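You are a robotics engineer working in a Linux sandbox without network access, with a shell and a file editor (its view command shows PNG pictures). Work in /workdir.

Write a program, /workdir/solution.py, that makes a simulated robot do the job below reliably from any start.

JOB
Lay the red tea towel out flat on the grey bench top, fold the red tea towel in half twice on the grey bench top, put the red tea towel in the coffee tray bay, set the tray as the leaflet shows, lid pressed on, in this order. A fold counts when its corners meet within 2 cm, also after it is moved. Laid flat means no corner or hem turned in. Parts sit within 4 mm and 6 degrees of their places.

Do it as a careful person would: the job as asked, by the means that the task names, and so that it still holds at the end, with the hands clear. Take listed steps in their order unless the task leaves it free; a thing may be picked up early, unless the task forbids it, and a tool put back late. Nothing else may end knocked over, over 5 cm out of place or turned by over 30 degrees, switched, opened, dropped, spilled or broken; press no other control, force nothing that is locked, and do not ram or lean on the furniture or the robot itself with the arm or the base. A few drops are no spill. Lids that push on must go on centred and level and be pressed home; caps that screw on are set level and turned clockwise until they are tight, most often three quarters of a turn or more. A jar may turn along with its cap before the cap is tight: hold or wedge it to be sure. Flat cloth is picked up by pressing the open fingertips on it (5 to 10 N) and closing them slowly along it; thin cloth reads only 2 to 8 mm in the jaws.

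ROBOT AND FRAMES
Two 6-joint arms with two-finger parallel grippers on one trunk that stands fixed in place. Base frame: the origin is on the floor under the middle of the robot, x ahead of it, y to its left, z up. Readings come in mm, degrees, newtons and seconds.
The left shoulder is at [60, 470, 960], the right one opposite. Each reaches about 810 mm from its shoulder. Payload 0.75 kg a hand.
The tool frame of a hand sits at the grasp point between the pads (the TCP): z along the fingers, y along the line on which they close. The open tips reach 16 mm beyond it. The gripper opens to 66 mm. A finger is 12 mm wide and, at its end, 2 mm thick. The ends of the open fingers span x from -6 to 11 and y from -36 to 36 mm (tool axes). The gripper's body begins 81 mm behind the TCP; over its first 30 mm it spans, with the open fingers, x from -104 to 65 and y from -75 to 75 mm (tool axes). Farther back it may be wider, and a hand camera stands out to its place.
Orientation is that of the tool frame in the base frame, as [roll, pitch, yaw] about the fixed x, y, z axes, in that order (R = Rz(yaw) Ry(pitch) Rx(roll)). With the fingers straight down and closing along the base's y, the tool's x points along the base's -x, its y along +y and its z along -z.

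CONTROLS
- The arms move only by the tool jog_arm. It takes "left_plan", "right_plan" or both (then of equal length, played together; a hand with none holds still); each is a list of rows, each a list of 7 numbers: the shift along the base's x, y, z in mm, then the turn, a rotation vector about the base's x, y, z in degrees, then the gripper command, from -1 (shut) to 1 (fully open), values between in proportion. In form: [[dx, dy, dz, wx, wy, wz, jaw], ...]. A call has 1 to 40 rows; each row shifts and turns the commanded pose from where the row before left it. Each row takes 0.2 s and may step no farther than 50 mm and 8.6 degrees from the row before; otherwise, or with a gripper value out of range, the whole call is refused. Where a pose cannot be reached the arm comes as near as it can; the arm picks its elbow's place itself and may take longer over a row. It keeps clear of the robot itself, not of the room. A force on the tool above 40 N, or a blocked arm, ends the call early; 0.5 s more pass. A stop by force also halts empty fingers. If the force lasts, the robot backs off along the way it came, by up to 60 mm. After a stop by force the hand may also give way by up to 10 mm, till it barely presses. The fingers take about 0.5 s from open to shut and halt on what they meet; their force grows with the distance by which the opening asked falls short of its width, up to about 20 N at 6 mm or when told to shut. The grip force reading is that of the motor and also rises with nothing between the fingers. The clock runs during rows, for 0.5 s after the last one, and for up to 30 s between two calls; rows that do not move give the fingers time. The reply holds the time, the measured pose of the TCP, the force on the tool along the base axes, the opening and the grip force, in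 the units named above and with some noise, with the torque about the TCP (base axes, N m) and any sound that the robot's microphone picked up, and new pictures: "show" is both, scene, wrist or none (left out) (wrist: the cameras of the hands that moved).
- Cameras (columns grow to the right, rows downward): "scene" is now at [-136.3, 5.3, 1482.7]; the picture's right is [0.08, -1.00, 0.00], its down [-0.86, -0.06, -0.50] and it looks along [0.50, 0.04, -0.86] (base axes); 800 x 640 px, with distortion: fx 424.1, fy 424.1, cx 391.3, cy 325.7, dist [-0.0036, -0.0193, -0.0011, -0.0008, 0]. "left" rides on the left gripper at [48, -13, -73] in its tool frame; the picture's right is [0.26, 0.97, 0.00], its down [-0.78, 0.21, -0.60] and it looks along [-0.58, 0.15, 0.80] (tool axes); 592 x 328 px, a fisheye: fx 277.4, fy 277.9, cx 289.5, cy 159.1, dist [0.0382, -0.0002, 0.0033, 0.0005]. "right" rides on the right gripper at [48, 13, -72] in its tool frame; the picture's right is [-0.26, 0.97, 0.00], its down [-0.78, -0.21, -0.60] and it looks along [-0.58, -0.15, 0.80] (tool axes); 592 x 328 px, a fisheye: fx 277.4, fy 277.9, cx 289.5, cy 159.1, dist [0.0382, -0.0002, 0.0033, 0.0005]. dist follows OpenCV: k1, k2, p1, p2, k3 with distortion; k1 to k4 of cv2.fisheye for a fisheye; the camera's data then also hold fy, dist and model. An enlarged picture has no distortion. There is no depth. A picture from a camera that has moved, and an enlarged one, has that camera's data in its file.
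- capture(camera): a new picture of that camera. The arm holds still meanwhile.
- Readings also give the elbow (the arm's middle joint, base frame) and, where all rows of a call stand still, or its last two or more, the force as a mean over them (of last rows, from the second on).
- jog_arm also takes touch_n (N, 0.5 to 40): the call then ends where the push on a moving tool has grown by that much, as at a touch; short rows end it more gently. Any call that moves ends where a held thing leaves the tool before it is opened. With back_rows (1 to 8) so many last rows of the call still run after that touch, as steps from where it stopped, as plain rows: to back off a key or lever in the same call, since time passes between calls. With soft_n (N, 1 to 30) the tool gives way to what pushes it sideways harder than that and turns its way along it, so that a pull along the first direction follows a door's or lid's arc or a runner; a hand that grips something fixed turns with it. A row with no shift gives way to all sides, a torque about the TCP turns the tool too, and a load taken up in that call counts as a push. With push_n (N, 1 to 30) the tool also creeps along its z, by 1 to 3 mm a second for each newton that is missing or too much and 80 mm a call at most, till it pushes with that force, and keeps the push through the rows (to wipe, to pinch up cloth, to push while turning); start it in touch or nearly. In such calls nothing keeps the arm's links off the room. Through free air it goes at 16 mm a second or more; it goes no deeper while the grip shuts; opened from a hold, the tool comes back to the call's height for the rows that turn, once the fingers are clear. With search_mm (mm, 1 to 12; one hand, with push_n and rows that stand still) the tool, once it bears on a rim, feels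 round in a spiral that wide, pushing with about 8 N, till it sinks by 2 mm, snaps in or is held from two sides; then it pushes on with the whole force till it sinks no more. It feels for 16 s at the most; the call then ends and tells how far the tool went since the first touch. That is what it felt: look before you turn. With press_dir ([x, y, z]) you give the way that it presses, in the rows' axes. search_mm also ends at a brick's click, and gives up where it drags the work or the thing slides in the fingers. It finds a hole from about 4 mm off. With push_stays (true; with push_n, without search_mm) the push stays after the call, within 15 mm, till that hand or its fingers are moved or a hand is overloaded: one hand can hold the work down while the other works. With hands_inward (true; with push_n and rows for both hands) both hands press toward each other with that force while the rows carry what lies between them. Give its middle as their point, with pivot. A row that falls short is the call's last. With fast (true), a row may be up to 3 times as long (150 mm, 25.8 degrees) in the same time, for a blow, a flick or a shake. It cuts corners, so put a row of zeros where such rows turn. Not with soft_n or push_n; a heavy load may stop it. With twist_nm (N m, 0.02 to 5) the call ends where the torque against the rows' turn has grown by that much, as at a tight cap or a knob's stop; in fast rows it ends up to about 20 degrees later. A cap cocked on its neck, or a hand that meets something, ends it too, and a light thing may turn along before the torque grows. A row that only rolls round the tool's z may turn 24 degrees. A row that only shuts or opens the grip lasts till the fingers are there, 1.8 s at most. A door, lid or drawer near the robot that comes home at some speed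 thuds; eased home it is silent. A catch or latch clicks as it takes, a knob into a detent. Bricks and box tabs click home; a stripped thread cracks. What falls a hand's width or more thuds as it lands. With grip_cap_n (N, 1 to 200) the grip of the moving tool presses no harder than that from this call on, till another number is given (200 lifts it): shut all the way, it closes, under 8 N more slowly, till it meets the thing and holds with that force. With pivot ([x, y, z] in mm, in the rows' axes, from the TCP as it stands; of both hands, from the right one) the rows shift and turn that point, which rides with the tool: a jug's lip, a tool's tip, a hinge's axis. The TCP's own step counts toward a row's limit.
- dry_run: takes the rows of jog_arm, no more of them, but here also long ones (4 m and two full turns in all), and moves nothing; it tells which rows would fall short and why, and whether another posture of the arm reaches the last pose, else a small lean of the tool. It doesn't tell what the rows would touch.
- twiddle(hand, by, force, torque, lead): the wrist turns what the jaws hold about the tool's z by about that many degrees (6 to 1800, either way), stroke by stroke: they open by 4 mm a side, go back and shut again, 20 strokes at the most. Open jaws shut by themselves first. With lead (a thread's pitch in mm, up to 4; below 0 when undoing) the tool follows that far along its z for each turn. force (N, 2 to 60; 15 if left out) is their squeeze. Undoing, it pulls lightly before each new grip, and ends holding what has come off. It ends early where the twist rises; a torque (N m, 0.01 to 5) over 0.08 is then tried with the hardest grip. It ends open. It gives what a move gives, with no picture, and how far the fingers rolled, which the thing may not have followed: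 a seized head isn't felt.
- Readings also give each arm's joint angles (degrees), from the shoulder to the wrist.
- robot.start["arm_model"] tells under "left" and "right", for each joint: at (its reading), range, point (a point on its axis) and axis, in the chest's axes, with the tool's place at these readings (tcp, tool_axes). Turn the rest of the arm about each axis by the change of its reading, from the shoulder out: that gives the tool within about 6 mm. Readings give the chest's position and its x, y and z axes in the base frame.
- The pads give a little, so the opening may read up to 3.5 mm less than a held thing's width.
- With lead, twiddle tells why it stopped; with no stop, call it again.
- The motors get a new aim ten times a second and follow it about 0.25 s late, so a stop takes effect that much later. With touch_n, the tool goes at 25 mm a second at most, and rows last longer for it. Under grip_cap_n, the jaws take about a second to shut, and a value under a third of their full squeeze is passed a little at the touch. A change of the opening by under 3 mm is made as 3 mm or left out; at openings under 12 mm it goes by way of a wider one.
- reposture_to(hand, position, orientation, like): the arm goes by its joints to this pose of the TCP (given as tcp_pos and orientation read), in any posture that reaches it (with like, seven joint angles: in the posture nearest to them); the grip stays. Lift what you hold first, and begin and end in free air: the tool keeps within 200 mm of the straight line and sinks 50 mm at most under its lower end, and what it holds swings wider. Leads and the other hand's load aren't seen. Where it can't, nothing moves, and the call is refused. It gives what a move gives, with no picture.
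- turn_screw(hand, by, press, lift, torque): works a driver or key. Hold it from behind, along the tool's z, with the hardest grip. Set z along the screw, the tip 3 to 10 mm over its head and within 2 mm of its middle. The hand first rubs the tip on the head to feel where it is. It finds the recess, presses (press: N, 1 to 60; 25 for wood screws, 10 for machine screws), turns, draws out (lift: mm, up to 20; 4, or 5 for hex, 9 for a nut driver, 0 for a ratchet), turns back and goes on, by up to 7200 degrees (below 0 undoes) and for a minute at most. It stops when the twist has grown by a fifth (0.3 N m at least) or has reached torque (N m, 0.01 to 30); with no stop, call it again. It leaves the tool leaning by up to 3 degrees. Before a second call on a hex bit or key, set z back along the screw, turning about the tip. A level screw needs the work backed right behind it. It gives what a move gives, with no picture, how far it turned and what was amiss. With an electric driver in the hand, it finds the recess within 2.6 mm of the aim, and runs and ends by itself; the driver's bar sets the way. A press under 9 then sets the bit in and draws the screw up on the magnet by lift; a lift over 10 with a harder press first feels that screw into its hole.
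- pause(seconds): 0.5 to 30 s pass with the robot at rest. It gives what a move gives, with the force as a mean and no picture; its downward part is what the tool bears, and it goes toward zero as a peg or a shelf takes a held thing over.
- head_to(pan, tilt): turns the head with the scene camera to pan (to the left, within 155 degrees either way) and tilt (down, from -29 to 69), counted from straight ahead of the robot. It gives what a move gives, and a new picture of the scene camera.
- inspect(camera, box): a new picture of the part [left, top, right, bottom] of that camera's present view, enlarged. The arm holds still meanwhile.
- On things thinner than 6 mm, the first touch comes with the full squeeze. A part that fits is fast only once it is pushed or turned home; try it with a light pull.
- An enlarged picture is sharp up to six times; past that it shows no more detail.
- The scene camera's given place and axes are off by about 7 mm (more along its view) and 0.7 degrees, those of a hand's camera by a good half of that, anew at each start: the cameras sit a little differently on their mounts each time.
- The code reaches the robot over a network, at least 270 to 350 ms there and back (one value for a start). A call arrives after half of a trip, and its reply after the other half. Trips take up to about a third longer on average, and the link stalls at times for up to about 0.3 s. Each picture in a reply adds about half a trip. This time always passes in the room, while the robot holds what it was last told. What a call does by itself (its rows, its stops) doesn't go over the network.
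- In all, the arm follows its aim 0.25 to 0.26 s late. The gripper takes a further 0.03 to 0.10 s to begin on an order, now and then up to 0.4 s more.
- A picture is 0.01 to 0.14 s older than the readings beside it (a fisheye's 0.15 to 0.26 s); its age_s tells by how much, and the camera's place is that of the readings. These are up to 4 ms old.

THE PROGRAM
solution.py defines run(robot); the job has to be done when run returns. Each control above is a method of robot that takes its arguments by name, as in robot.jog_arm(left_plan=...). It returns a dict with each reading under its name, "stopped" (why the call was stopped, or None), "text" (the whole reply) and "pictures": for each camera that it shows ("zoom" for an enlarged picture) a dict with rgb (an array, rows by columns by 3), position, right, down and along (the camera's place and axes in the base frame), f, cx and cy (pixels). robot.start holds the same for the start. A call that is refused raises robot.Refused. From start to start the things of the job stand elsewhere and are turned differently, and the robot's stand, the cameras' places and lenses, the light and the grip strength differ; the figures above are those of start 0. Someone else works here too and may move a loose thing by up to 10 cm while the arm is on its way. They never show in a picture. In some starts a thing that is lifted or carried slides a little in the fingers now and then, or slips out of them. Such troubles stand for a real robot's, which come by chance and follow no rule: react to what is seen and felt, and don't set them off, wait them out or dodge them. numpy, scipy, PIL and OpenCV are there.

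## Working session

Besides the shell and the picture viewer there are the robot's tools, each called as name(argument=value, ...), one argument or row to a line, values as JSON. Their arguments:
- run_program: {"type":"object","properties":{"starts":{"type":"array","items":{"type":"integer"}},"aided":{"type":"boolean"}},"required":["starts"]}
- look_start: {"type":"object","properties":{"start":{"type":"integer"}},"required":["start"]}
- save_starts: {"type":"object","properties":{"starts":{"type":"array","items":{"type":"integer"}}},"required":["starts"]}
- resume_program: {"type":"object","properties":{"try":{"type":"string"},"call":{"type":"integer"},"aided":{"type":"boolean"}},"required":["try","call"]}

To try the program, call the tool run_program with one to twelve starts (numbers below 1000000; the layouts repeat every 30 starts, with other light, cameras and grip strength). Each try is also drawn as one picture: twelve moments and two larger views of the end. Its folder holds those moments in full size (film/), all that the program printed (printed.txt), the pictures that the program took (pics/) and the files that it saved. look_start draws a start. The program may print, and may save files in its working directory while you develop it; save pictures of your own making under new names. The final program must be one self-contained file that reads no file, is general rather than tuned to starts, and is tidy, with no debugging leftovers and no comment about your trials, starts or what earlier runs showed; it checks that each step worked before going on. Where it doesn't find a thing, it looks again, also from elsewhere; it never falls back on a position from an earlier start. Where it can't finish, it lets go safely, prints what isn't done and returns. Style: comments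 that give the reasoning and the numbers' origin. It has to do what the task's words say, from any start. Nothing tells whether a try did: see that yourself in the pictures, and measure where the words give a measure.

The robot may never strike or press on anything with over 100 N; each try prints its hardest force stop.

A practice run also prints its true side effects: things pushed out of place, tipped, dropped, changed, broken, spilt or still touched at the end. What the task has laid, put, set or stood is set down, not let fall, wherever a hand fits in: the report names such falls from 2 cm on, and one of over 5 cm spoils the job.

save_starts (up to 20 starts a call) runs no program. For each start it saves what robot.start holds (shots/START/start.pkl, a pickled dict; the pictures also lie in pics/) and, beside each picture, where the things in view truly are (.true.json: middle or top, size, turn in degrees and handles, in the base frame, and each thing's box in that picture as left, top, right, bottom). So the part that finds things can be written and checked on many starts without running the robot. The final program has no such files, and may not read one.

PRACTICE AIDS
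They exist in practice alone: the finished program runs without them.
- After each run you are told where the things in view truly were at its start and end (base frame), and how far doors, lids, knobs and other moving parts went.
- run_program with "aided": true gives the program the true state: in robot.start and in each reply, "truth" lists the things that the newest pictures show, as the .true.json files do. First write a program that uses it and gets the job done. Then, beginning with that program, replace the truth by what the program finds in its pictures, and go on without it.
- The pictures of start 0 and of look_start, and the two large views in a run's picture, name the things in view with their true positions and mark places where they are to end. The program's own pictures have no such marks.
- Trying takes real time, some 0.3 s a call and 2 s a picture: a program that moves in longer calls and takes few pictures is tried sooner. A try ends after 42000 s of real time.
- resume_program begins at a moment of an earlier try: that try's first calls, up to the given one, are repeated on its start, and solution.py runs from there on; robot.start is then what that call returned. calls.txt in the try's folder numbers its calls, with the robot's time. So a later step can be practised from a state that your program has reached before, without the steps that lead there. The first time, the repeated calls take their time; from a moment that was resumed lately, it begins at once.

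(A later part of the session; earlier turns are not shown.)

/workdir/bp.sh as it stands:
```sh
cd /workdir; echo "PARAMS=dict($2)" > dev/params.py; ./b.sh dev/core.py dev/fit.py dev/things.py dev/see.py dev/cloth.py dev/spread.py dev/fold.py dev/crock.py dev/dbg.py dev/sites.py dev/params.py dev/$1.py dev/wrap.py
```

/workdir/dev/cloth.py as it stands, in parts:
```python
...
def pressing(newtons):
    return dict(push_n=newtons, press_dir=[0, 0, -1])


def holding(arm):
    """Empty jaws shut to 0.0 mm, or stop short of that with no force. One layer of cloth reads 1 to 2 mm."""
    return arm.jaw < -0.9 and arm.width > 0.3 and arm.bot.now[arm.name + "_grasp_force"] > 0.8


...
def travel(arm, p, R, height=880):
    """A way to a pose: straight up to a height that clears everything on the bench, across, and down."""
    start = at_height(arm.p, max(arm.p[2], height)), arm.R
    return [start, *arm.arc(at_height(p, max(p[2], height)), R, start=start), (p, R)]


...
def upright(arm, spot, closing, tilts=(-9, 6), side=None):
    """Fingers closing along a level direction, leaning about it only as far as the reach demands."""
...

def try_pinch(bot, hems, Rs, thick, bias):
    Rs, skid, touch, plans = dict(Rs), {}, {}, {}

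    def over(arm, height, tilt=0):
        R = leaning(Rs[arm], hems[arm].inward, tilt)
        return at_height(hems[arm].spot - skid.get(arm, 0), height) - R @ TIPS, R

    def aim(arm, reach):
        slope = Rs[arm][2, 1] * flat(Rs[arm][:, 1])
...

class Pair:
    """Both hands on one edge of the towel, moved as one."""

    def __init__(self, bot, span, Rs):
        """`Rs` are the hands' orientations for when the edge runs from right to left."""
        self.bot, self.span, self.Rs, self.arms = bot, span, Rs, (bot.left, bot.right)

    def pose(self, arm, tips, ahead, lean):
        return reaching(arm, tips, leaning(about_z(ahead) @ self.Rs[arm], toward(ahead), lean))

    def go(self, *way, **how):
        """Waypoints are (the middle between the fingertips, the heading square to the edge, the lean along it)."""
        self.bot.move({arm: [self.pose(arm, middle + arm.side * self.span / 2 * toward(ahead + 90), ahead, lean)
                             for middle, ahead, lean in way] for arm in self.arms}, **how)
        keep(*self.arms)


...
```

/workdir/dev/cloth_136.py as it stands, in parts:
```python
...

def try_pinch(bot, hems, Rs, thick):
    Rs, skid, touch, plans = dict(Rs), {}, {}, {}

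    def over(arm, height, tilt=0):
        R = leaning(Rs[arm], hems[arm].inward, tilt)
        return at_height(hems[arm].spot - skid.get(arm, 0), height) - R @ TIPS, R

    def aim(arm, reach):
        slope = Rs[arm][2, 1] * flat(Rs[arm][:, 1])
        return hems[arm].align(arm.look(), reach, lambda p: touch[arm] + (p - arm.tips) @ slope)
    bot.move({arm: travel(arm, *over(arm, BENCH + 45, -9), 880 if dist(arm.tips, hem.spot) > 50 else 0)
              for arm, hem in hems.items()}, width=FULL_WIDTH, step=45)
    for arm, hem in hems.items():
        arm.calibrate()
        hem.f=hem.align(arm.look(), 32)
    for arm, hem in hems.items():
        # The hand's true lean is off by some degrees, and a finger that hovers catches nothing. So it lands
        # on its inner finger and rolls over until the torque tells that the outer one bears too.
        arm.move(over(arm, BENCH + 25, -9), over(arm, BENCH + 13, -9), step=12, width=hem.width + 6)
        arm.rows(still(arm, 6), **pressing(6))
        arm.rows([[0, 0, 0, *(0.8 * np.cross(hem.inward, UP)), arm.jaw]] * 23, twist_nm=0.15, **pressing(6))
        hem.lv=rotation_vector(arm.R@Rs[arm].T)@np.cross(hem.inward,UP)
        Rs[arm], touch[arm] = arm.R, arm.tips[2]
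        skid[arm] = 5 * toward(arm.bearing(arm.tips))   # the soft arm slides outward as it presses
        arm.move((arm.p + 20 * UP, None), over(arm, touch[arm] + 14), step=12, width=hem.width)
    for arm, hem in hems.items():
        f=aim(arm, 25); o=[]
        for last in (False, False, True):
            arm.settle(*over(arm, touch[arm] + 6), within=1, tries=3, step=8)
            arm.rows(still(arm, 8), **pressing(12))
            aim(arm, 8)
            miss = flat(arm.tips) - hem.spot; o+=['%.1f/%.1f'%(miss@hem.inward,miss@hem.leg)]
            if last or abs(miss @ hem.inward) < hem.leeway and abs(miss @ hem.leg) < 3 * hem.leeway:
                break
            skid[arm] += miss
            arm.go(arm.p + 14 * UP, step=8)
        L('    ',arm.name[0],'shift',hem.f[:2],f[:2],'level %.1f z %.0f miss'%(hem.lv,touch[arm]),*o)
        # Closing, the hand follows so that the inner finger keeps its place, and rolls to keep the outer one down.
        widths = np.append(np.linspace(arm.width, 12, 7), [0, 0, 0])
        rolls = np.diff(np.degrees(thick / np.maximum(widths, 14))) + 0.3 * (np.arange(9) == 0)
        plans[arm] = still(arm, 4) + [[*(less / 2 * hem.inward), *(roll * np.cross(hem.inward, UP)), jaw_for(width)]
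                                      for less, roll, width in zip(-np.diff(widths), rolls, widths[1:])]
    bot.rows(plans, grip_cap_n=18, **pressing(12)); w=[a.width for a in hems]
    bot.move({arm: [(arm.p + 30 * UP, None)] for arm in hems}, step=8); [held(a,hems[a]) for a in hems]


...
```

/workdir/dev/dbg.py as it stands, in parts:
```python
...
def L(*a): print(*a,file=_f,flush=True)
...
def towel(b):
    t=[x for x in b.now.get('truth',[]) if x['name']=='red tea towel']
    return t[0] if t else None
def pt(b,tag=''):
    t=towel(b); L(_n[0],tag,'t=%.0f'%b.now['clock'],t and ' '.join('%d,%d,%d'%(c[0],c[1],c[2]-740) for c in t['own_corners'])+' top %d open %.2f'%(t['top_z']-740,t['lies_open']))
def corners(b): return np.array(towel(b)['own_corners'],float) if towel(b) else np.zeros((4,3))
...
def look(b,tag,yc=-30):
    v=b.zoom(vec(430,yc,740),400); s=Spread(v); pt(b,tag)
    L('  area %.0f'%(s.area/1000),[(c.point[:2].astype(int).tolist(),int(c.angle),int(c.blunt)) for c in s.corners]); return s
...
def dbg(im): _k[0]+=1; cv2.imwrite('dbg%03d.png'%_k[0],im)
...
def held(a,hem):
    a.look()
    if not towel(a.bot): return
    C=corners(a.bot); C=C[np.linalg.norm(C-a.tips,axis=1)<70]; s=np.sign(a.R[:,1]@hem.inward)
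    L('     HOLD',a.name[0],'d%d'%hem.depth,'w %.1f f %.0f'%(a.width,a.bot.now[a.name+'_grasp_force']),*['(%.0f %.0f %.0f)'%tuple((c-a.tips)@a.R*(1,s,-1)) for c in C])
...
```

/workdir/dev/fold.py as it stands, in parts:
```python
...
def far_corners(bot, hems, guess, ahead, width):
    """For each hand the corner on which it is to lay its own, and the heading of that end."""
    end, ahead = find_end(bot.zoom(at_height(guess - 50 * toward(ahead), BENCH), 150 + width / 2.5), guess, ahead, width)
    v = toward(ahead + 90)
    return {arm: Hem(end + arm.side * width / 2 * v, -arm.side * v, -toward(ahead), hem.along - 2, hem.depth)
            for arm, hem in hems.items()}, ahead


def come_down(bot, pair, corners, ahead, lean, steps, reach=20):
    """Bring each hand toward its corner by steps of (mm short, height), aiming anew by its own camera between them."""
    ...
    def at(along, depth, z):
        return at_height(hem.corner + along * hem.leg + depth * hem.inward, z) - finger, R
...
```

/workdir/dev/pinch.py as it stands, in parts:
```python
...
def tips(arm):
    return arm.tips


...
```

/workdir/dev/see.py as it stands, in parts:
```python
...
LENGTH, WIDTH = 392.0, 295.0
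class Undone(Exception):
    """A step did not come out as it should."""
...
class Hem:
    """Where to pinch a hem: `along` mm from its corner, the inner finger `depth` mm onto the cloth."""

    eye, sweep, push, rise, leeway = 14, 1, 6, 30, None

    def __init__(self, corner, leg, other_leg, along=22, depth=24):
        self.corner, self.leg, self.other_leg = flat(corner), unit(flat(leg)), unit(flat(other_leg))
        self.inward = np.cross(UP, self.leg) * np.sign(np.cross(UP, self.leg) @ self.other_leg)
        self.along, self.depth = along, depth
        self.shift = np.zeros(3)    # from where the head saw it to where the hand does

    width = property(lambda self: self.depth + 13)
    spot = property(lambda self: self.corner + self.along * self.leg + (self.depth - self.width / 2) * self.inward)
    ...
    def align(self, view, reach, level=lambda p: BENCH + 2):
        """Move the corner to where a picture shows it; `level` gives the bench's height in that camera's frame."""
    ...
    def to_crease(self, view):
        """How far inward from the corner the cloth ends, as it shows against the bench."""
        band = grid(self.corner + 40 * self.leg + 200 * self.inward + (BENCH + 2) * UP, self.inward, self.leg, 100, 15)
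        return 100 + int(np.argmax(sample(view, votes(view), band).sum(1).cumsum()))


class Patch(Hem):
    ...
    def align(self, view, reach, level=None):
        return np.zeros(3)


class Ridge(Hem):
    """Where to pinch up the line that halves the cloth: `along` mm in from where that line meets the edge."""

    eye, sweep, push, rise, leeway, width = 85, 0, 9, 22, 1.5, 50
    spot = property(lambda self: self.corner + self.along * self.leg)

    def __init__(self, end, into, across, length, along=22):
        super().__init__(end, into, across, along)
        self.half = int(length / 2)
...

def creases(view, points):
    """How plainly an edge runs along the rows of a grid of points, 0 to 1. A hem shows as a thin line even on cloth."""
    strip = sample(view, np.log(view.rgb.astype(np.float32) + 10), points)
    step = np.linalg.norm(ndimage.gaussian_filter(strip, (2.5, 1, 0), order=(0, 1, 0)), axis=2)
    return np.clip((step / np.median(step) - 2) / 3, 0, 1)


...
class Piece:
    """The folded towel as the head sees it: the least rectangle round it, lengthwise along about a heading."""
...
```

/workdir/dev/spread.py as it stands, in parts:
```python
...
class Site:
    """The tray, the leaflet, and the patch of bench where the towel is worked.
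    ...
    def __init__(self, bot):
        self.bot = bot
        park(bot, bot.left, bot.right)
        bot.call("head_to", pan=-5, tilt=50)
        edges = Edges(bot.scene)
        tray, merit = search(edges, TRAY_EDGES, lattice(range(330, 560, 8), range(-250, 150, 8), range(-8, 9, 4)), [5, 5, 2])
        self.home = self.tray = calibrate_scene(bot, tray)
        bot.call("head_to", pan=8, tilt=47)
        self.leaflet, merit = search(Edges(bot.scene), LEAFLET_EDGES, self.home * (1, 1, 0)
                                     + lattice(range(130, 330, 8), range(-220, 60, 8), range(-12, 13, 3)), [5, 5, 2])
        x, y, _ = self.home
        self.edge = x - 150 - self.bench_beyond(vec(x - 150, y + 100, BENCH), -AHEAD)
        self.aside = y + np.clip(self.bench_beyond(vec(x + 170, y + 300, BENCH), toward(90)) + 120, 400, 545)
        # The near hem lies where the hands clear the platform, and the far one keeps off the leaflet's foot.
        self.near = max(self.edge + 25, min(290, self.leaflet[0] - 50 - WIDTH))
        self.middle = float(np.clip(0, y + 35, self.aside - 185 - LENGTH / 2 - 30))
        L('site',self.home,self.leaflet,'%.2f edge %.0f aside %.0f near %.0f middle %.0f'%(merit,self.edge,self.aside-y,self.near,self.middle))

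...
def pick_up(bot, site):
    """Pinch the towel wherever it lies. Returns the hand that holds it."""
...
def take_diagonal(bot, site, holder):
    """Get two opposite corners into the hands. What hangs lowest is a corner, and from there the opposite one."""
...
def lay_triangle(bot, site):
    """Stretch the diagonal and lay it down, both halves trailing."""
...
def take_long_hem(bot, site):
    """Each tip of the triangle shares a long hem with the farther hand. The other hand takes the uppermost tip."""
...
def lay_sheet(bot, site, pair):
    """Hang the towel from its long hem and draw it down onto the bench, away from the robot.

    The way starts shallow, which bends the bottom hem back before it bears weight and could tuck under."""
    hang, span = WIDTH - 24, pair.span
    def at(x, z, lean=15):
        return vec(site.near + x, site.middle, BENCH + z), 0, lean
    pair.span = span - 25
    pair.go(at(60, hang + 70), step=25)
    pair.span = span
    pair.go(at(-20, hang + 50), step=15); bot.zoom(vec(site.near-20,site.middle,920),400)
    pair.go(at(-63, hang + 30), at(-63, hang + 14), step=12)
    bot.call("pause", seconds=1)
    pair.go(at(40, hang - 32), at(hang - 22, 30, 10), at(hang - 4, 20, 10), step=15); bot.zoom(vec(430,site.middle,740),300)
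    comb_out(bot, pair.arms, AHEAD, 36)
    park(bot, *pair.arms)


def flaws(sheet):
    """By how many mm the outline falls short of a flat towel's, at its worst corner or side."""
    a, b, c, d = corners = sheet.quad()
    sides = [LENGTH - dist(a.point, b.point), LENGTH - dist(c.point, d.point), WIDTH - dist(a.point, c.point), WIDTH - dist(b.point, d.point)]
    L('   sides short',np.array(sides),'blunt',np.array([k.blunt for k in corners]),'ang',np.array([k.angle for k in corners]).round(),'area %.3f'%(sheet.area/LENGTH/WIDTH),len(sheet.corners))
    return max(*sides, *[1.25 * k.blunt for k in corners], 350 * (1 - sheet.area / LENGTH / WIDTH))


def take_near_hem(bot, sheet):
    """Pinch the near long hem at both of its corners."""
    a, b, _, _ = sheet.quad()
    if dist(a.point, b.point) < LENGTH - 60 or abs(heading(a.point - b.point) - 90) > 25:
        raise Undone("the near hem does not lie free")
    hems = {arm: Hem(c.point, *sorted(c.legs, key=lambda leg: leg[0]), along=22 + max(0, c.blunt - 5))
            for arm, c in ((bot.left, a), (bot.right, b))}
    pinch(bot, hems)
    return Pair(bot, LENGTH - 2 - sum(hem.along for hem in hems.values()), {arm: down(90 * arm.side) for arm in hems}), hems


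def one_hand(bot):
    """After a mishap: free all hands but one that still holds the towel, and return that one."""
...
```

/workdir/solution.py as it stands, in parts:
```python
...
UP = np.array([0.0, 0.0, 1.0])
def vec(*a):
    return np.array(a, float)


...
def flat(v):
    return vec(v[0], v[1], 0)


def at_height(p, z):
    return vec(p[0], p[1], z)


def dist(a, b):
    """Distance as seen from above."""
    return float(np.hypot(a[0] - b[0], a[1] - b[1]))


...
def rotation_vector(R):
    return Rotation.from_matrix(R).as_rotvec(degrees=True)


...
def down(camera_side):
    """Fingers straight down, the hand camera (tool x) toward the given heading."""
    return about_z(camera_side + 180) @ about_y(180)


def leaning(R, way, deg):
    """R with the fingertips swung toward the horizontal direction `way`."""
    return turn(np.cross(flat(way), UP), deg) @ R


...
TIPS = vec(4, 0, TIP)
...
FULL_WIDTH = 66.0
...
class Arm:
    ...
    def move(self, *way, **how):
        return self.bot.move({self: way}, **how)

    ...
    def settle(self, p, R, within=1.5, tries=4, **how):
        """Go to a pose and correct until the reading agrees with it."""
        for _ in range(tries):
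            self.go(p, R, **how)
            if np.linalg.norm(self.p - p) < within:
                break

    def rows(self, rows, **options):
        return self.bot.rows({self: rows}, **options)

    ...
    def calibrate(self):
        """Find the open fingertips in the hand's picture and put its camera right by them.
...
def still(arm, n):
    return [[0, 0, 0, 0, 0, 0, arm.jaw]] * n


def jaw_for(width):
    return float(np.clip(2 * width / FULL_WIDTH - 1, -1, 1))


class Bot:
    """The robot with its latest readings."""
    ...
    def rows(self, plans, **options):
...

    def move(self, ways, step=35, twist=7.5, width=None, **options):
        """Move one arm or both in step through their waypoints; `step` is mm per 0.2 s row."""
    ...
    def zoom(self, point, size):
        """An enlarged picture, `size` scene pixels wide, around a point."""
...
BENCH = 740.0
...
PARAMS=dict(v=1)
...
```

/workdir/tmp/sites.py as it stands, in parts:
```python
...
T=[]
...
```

View /workdir/tmp/m.png

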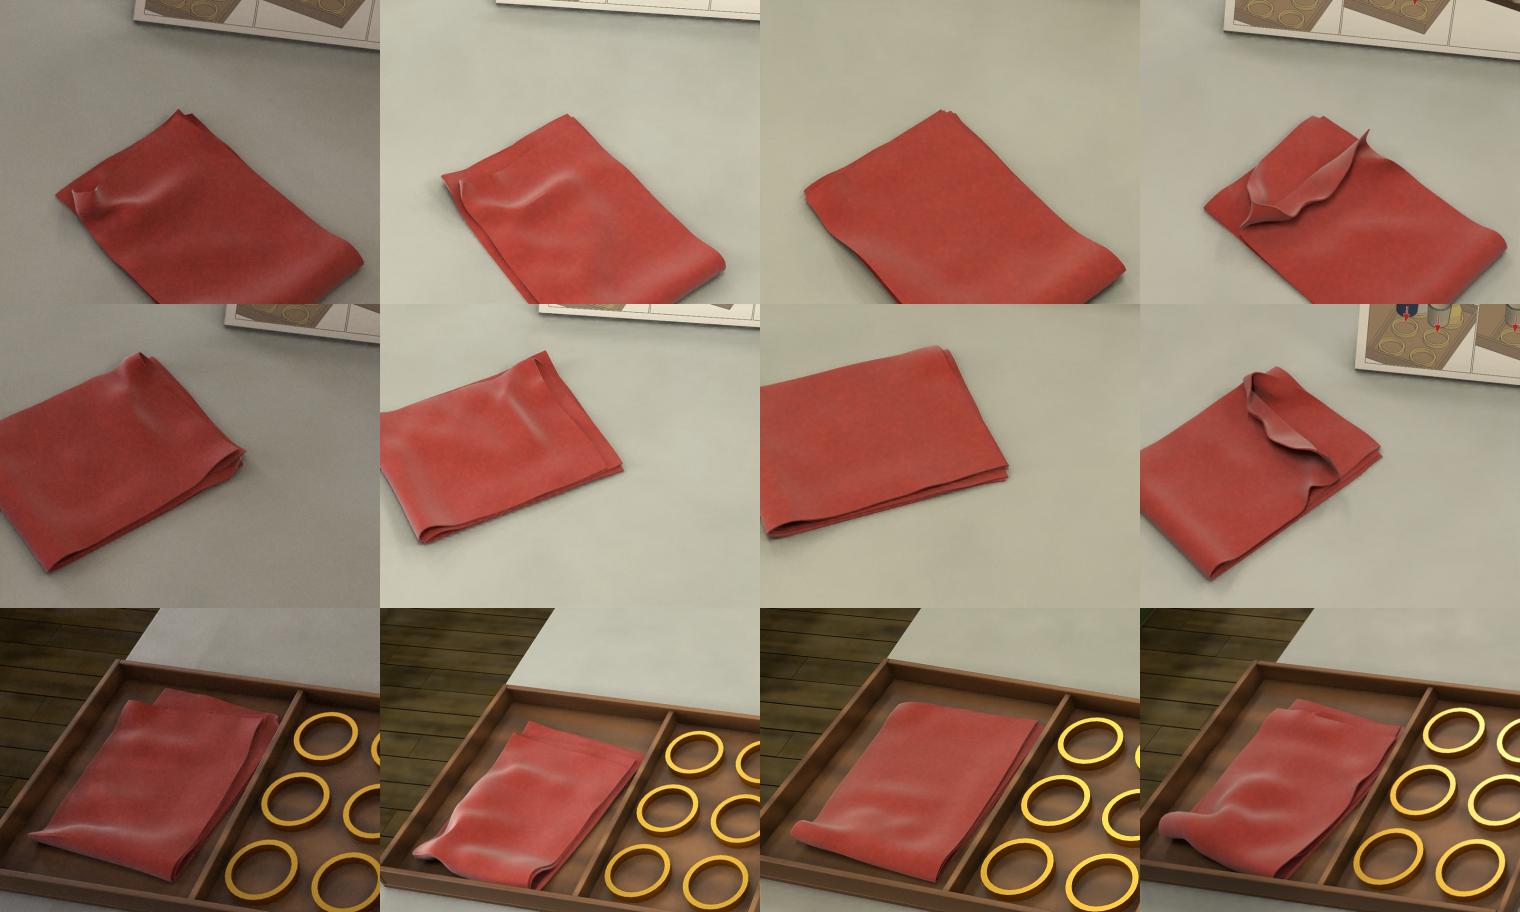

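```bash
cd /workdir && sed -n '/^FLAT 115/,/UNDONE/p' runs/163_start35/log.txt | grep -v "torque grew" | sed -E 's/ +/ /g' | cut -c1-90;  sed -n '/^FLAT 164/,/219 UNDONE/p' runs/163_start43/log.txt | grep -v "torque grew" | sed -E 's/ +/ /g' | cut -c1-90; python3 tmp/lc.py 5 163s35:129,136,144,149,157 163s43:184,190,198,204,211
```

```text
FLAT 115 230.4
 piece [401.8 7.9] -2 299 x 400 fill 0.960
 l shift [8. 5.1] [-1. -0.] level 2.3 z 742
 r shift [10.1 1.5] [ 0.9 -2.1] level 2.0 z 739
133 CLOSE
 STOP 135 stopped in row 4 (left hand): the held thing left the tool; the commanded pose i
 HOLD l d24 w 0.0 f 23 (3 -36 -9)
 HOLD r d24 w 1.7 f 29 (15 -2 12)
 143 left hand out of reach, approached as far as the arm can: row 15 (row 15: the arm wou
 l shift [-16. -11.2] [-1. -0.] level 1.6 z 742
147 CLOSE
 148 left hand out of reach, approached as far as the arm can: row 1 (row 1: the arm would
 HOLD l d28 w 0.0 f 18 (18 -12 -34)
 l shift [-0. -1.] [-1. 1.] level 1.8 z 742
160 CLOSE
 161 left hand out of reach, approached as far as the arm can: row 1 (row 1: the arm would
 HOLD l d32 w 0.0 f 20 (17 -13 -33)
163 UNDONE the cloth could not be pinched
FLAT 164 341.4
 piece [391.6 -17.2] 0 302 x 395 fill 0.971
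 180 left hand out of reach, approached as far as the arm can: row 1 (row 1: the arm would
 181 left hand out of reach, approached as far as the arm can: row 1 (row 1: the arm would
 l shift [10.1 8.1] [-2. -1.] level 3.8 z 741
 r shift [12.8 1.5] [-0.4 4. ] level 2.5 z 739
185 CLOSE
 STOP 187 stopped in row 5 (right hand): the held thing left the tool; the commanded pose 
 HOLD l d24 w 1.7 f 34 (13 1 2)
 HOLD r d24 w 0.0 f 23 (9 -35 -14)
 r shift [-5.2 2.2] [-5.3 3.2] level 2.8 z 739
201 CLOSE
 202 right hand out of reach, approached as far as the arm can: row 1 (row 1: the arm woul
 HOLD r d28 w 0.0 f 20 (20 -24 -35)
 213 right hand out of reach, approached as far as the arm can: row 2 (row 2: the arm woul
 214 right hand out of reach, approached as far as the arm can: row 1 (row 1: the arm woul
 r shift [-0.7 -2.9] [-1.4 4. ] level 2.7 z 739
216 CLOSE
 217 right hand out of reach, approached as far as the arm can: row 1 (row 1: the arm woul
 HOLD r d32 w 0.0 f 26 (19 -23 -37)
219 UNDONE the cloth could not be pinched
```

View /workdir/tmp/m.png

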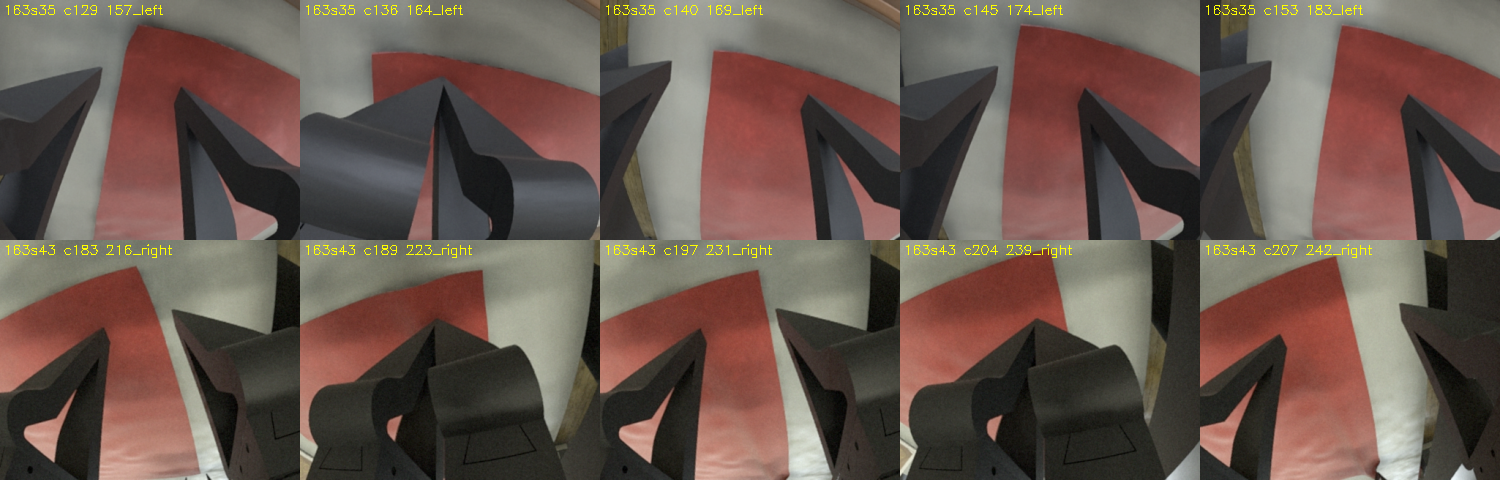

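```bash
cd /workdir && for d in runs/163_*; do echo "${d##*start} $(grep '^site' $d/log.txt | sed -E 's/ +/ /g; s/\.[0-9]+//g; s/site//') $(grep SHEET $d/log.txt | python3 -c "
import sys,re
for l in sys.stdin:
    C=sorted([tuple(map(int,c.split(','))) for c in re.findall(r'-?\d+,-?\d+,-?\d+',l)]); print('|',*[c[0] for c in C],'z',*[c[2] for c in C],end=' ')
")"; done; grep -h "out of reach" runs/163_*/log.txt | sed -E 's/.*row [0-9]+: //' | cut -c1-60 | sort | uniq -c; grep -B6 "UNDONE the towel left\|UNDONE the near hem" runs/163_start{43,49,54}/log.txt -h | sed -E 's/ +/ /g' | cut -c1-130 | grep -v "torque grew"
```

```text
35  [ 387. -103 -0] [ 611 -222. -2] 0 edge 210 aside 545 near 266 middle 0 | 259 266 554 561 z 1 6 8 1 | 258 287 555 573 z 4 1 14 13 
36  [395 -59 0] [ 620. -144 0] 0 edge 220 aside 545 near 275 middle 0 | 275 305 561 562 z 2 3 18 1 | 263 270 557 561 z 1 1 1 6 
37  [ 399 -152 0. ] [ 623 -240 -1] 0 edge 224 aside 545 near 279 middle -19 | 269 334 535 565 z 1 1 1 1 | 273 279 565 568 z 2 13 1 1 
43  [384 -57 -0. ] [ 605 -141 -0] 0 edge 207 aside 545 near 261 middle 0 | 256 293 489 516 z 2 1 24 9 | 252 261 546 552 z 1 1 1 3 | 258 388 518 542 z 1 5 18 13 
49  [ 502 -157 -0] [ 725 -235. -1] 0 edge 282 aside 545 near 307 middle -23 | 306 392 569 604 z 1 1 43 1 | 330 346 620 642 z 1 1 17 2 
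50  [480 -50 -0] [ 697 -133 -1] 0 edge 258 aside 545 near 290 middle 0 | 320 351 549 612 z 2 1 2 3 | 280 303 565 587 z 1 1 7 13 
51  [394 -9 -0] [ 617 -108 -2] 0 edge 219 aside 545 near 273 middle 25 | 284 310 575 605 z 4 2 1 4 | 267 359 549 560 z 1 3 3 3 | 263 269 558 562 z 1 1 3 1 
53  [ 429 -103 0] [ 660 -201 1] 0 edge 209 aside 542 near 290 middle 0 | 281 373 560 576 z 1 5 19 1 | 280 280 574 575 z 1 2 1 2 
54  [398 -47 0] [ 620 -126. -1. ] 0 edge 164 aside 545 near 275 middle 0 | 269 370 559 600 z 1 1 1 1 | 274 328 569 573 z 3 2 4 1 | 266 274 563 565 z 5 1 4 1 
55  [491 -54 0] [ 722 -139 -1] 0 edge 271 aside 545 near 296 middle 0 | 291 346 531 579 z 1 1 3 1 | 290 296 587 590 z 1 1 1 1 
56  [ 447 -136 0] [ 667 -215 -0] 0 edge 223 aside 545 near 290 middle -3 | 283 288 579 584 z 1 1 5 2 
57  [447 -47 0] [ 677 -139 -1] 0 edge 226 aside 545 near 290 middle 0 | 293 382 558 585 z 1 1 6 1 | 284 284 571 581 z 1 1 1 2 
      1 384 UNDONE it lies out of reach
      1 the arm can't take that pose from this posture; short by 0.0
      4 the arm would meet the robot's body; short by 0.0 mm and 0.0
      1 the arm would meet the robot's body; short by 0.0 mm and 1.0
      1 the arm would meet the robot's body; short by 3.0 mm and 1.0
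      1 the arm would meet the robot's body; short by 4.0 mm and 0.0
      1 the arm would meet the robot's body; short by 4.0 mm and 1.0
      1 the arm would meet the robot's body; short by 5.0 mm and 0.0
 l shift [10.3 4.8] [-1.7 -2.7] level 3.4 z 741
267 CLOSE
 HOLD l d26 w 2.0 f 4 (23 -4 -12)
270 LONG HEM
283 SHEET t=572 542,193,13 518,-197,18 388,-147,5 258,133,1 top 32 open 0.80
 sides short [65. 18.8 -3.7 58.7] blunt [6.6 3.4 3.6 3.7] ang [ 97. 136. 81. 101.] area 0.819 6
283 UNDONE the near hem does not lie free
--
301 CLOSE
 HOLD r d47 w 2.0 f 33
328 catch l z0 1158 [ 371.3 15.3 1121.7] k 4 miss 3.2 len 217 w 0.0 true d [179. 183. 222. 231.] 26.0
351 catch l z0 1157 [ 398.3 -77.8 1117. ] k 4 miss 7.9 len 224 w 0.0 true d [188. 198. 234. 247.] 55.0
374 catch l z0 1168 [ 385. -5.7 1132.6] k 4 miss 3.4 len 208 w 1.7 true d [175. 180. 218. 231.] 27.0
 widths [0.0]
381 UNDONE the towel left the fingers
--
 r shift [-6.8 13.6] [-1.9 2.6] level 4.9 z 739
116 CLOSE
 HOLD r d30 w 3.0 f 3 (20 9 27)
119 LONG HEM
 STOP 123 stopped in row 3 (left hand): the held thing left the tool; the commanded pose is now the measured o
 widths [0.0, 2.9]
123 UNDONE the towel left the fingers
--
 l shift [9.8 5.7] [-0. -1.4] level 2.4 z 742
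118 CLOSE
 HOLD l d30 w 2.9 f 5 (37 -6 13)
121 LONG HEM
134 SHEET t=266 370,-75,1 269,176,1 559,209,1 600,-92,1 top 29 open 0.80
 sides short [96.6 57.7 3.1 9.2] blunt [ 4.1 6.1 2.6 15.3] ang [ 86. 130. 95. 72.] area 0.810 5
134 UNDONE the near hem does not lie free
```

```bash
cd /workdir && cp dev/cloth.py dev/cloth_163.py && cp dev/fold.py dev/fold_163.py && python3 - <<'E'
import re
s=open('dev/see.py').read()
a=s.index('class Ridge(Hem)'); b=s.index('def creases')
s=s[:a]+s[b:]
s=s.replace("    eye, sweep, push, rise, leeway = 14, 1, 6, 30, None\n","    sweep, rise, bias = 1, 30, 0\n")
open('dev/see.py','w').write(s)
s=open('dev/cloth.py').read()
a=s.index('def try_pinch'); b=s.index('class Pair')
s=s[:a]+'''def try_pinch(bot, hems, Rs, thick):
    Rs, touch, plans = dict(Rs), {}, {}

    def over(arm, height, tilt=0):
        R = leaning(Rs[arm], hems[arm].inward, tilt)
        return at_height(hems[arm].spot, height) - R @ TIPS, R

    def aim(arm, reach):
        slope = Rs[arm][2, 1] * flat(Rs[arm][:, 1])
        return hems[arm].align(arm.look(), reach, lambda p: touch[arm] + (p - arm.tips) @ slope)
    push,n=draw(hems)
    bot.move({arm: travel(arm, *over(arm, BENCH + 45, -9), 880 if dist(arm.tips, hem.spot) > 50 else 0)
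              for arm, hem in hems.items()}, width=FULL_WIDTH, step=45)
    for arm, hem in hems.items():
        arm.calibrate()
        hem.f=hem.align(arm.look(), 32)
    for arm, hem in hems.items():
        # The hand's true lean is off by some degrees, and a finger that hovers catches nothing. So it lands
        # on its inner finger and rolls over until the torque tells that the outer one bears too.
        arm.move(over(arm, BENCH + 25, -9), over(arm, BENCH + 13, -9), step=12, width=hem.width + 6)
        arm.rows(still(arm, 6), **pressing(6))
        arm.rows([[0, 0, 0, *(0.8 * np.cross(hem.inward, UP)), arm.jaw]] * 23, twist_nm=0.15, **pressing(6))
        hem.lv=rotation_vector(arm.R@Rs[arm].T)@np.cross(hem.inward,UP); hem.R0=arm.R
        Rs[arm], touch[arm] = arm.R, arm.tips[2]
        arm.move((arm.p + 20 * UP, None), over(arm, touch[arm] + 14), step=12, width=hem.width)
    for arm, hem in hems.items():
        f=aim(arm, 25)
        arm.settle(*over(arm, touch[arm] + 6, hem.bias), step=8)
        L('    ',arm.name[0],'shift',hem.f[:2],f[:2],'level %.1f z %.0f'%(hem.lv,touch[arm]))
        # Closing, the hand follows so that the inner finger keeps its place, and rolls to keep the outer one down.
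        widths = np.append(np.linspace(arm.width, 12, n + 1), [0, 0, 0])
        rolls = np.diff(np.degrees(thick / np.maximum(widths, 14)))
        plans[arm] = still(arm, 8) + [[*(hem.sweep * less / 2 * hem.inward), *(roll * np.cross(hem.inward, UP)), jaw_for(width)]
                                      for less, roll, width in zip(-np.diff(widths), rolls, widths[1:])]
    L(_n[0],'CLOSE')
    def state(a):
        h=hems[a]; d=a.tips-h.corner; return '%.1f %.1f %.1f %.1f %.2f'%(d@h.leg,d@h.inward+a.width/2,a.tips[2]-touch[a],rotation_vector(a.R@h.R0.T)@np.cross(h.inward,UP),vec(*bot.now[a.name+'_torque'])@np.cross(h.inward,UP))
    if P.get('film') and len(hems)==2 and n==6:
        P['film']=0; n=99
        for i,j in ((0,8),(8,11),(11,12),(12,13),(13,14),(14,17)):
            bot.rows({a:r[i:j] for a,r in plans.items()},push_stays=True,show='wrist',**pressing(push)); L(_n[0],'FILM',*[state(a)+' w%.0f |'%a.width for a in hems])
    else: bot.rows(plans, **pressing(push))
    S={a:state(a) for a in hems}
    bot.move({arm: [(arm.p + hem.rise * UP, None)] for arm, hem in hems.items()}, step=8); [held(a,hems[a]) for a in hems]
    for a,h in hems.items(): L('   PINCH',a.name[0],h.along,h.depth,h.bias,h.sweep,push,n,S[a],int(holding(a)))


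def pinch(bot, hems, Rs=None, thick=0.2, tries=4):
    """Pinch the cloth, {arm: Hem}, and raise it a little. A hand that comes up empty tries again further in."""
    Rs = Rs or {arm: upright(arm, hem.spot, hem.inward) for arm, hem in hems.items()}
    for _ in range(tries):
        try_pinch(bot, hems, Rs, thick)
        hems = {arm: hem for arm, hem in hems.items() if not holding(arm)}
        if not hems:
            return
        for hem in hems.values():
            hem.depth += 2
    raise Undone("the cloth could not be pinched")


'''+s[b:]
open('dev/cloth.py','w').write(s)
s=open('dev/spread.py').read()
s=s.replace("min(290, self.leaflet[0] - 50 - WIDTH)","min(297, self.leaflet[0] - 27 - WIDTH)")
s=s.replace("pair.go(at(-20, hang + 50), step=15); bot.zoom(vec(site.near-20,site.middle,920),400)","pair.go(at(-20, hang + 50), step=15); bot.zoom(vec(site.near-20,site.middle,920),400); bites(bot)")
open('dev/spread.py','w').write(s)
open('dev/dbg.py','a').write('''_rng=np.random.default_rng()
def draw(hems):
    if not P.get('scan') or not all(getattr(h,'near',0) for h in hems.values()): return 6,6
    for h in hems.values():
        h.along,h.depth,h.bias,h.sweep=[float(_rng.choice(c)) for c in ((22,33,44),(17,21,25),(-1.5,-.5,.5),(0,1))]; h.along+=h.extra
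    return float(_rng.choice((5,10))),int(_rng.choice((2,6)))
def bites(b):
    C=corners(b)
    for a in (b.left,b.right):
        D=C[np.argsort(-a.side*C[:,1])[:2]]; D=D[np.argsort(D[:,2])]; L('   BITE',a.name[0],'%.0f'%(295-(a.tips[2]-D[0,2])),*['%.0f'%x for x in (D[1]-a.tips)*(1,a.side,1)],'%.0f'%np.linalg.norm(D[1]-D[0]))
''')
s=open('dev/spread.py').read()
s=s.replace("    pinch(bot, hems)\n    return Pair(bot, LENGTH - 2","    for h in hems.values(): h.near=1; h.extra=round(h.along-22)\n    pinch(bot, hems)\n    return Pair(bot, LENGTH - 2")
open('dev/spread.py','w').write(s)
open('dev/m2.py','w').write('''def probe(bot,site,sheet):
    fp=Piece(sheet,0); ahead,u=fp.ahead,fp.u; good=flaws(sheet)<20
    pair,hems=take_near_hem(bot,sheet); L(_n[0],'HELD 1')
    if not good: return pair
    extra=float(_rng.choice((0,12,24))); pair.span+=extra
    start=flat(bot.left.tips+bot.right.tips)/2
    foot=vec(max(285,site.edge+25),start[1],BENCH)
    pair.go((at_height(start,BENCH+50),ahead,0),(foot+5*u+85*UP,ahead,-10),(foot+135*UP,ahead,-21),(foot+20*u+122*UP,ahead,-28),step=12)
    cs,ahead=far_corners(bot,hems,foot+215*u,ahead,LENGTH); mapped=copy.deepcopy(list(cs.values()))
    for c in cs.values(): c.along-=extra/2-2; c.depth=24
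    pair.go((foot+65*u+100*UP,ahead,-35),step=12); o=[]
    for steps in ([(95,80),(76,62)],[(61,60)],[(45,60)]):
        come_down(bot,pair,cs,ahead,-35,steps,35); v=bot.zoom(at_height(foot+110*u,740),270); o+=[[m.to_crease(v) for m in mapped]]
    L(_n[0],'PROBE',extra,*np.array(o).T.ravel()); pair.span-=extra
    return pair
def run(robot):
    P.update(PARAMS)
    bot=Bot(robot); site=Site(bot); holder=None
    while bot.now['clock']<P['T']-250:
        try:
            take_diagonal(bot,site,holder or pick_up(bot,site)); lay_triangle(bot,site); pair=take_long_hem(bot,site); L(_n[0],'LONG HEM')
            while 1:
                lay_sheet(bot,site,pair); sheet=site.towel(); pt(bot,'SHEET')
                if bot.now['clock']>P['T']-80: return
                pair=probe(bot,site,sheet)
        except Undone as e:
            L(_n[0],'UNDONE',e); holder=one_hand(bot)
''')
E
./bp.sh m2 "scan=1,film=1,T=1150" && python3 -m pyflakes solution.py 2>&1 | head
```

```text
built
python3.13: No module named pyflakes
```

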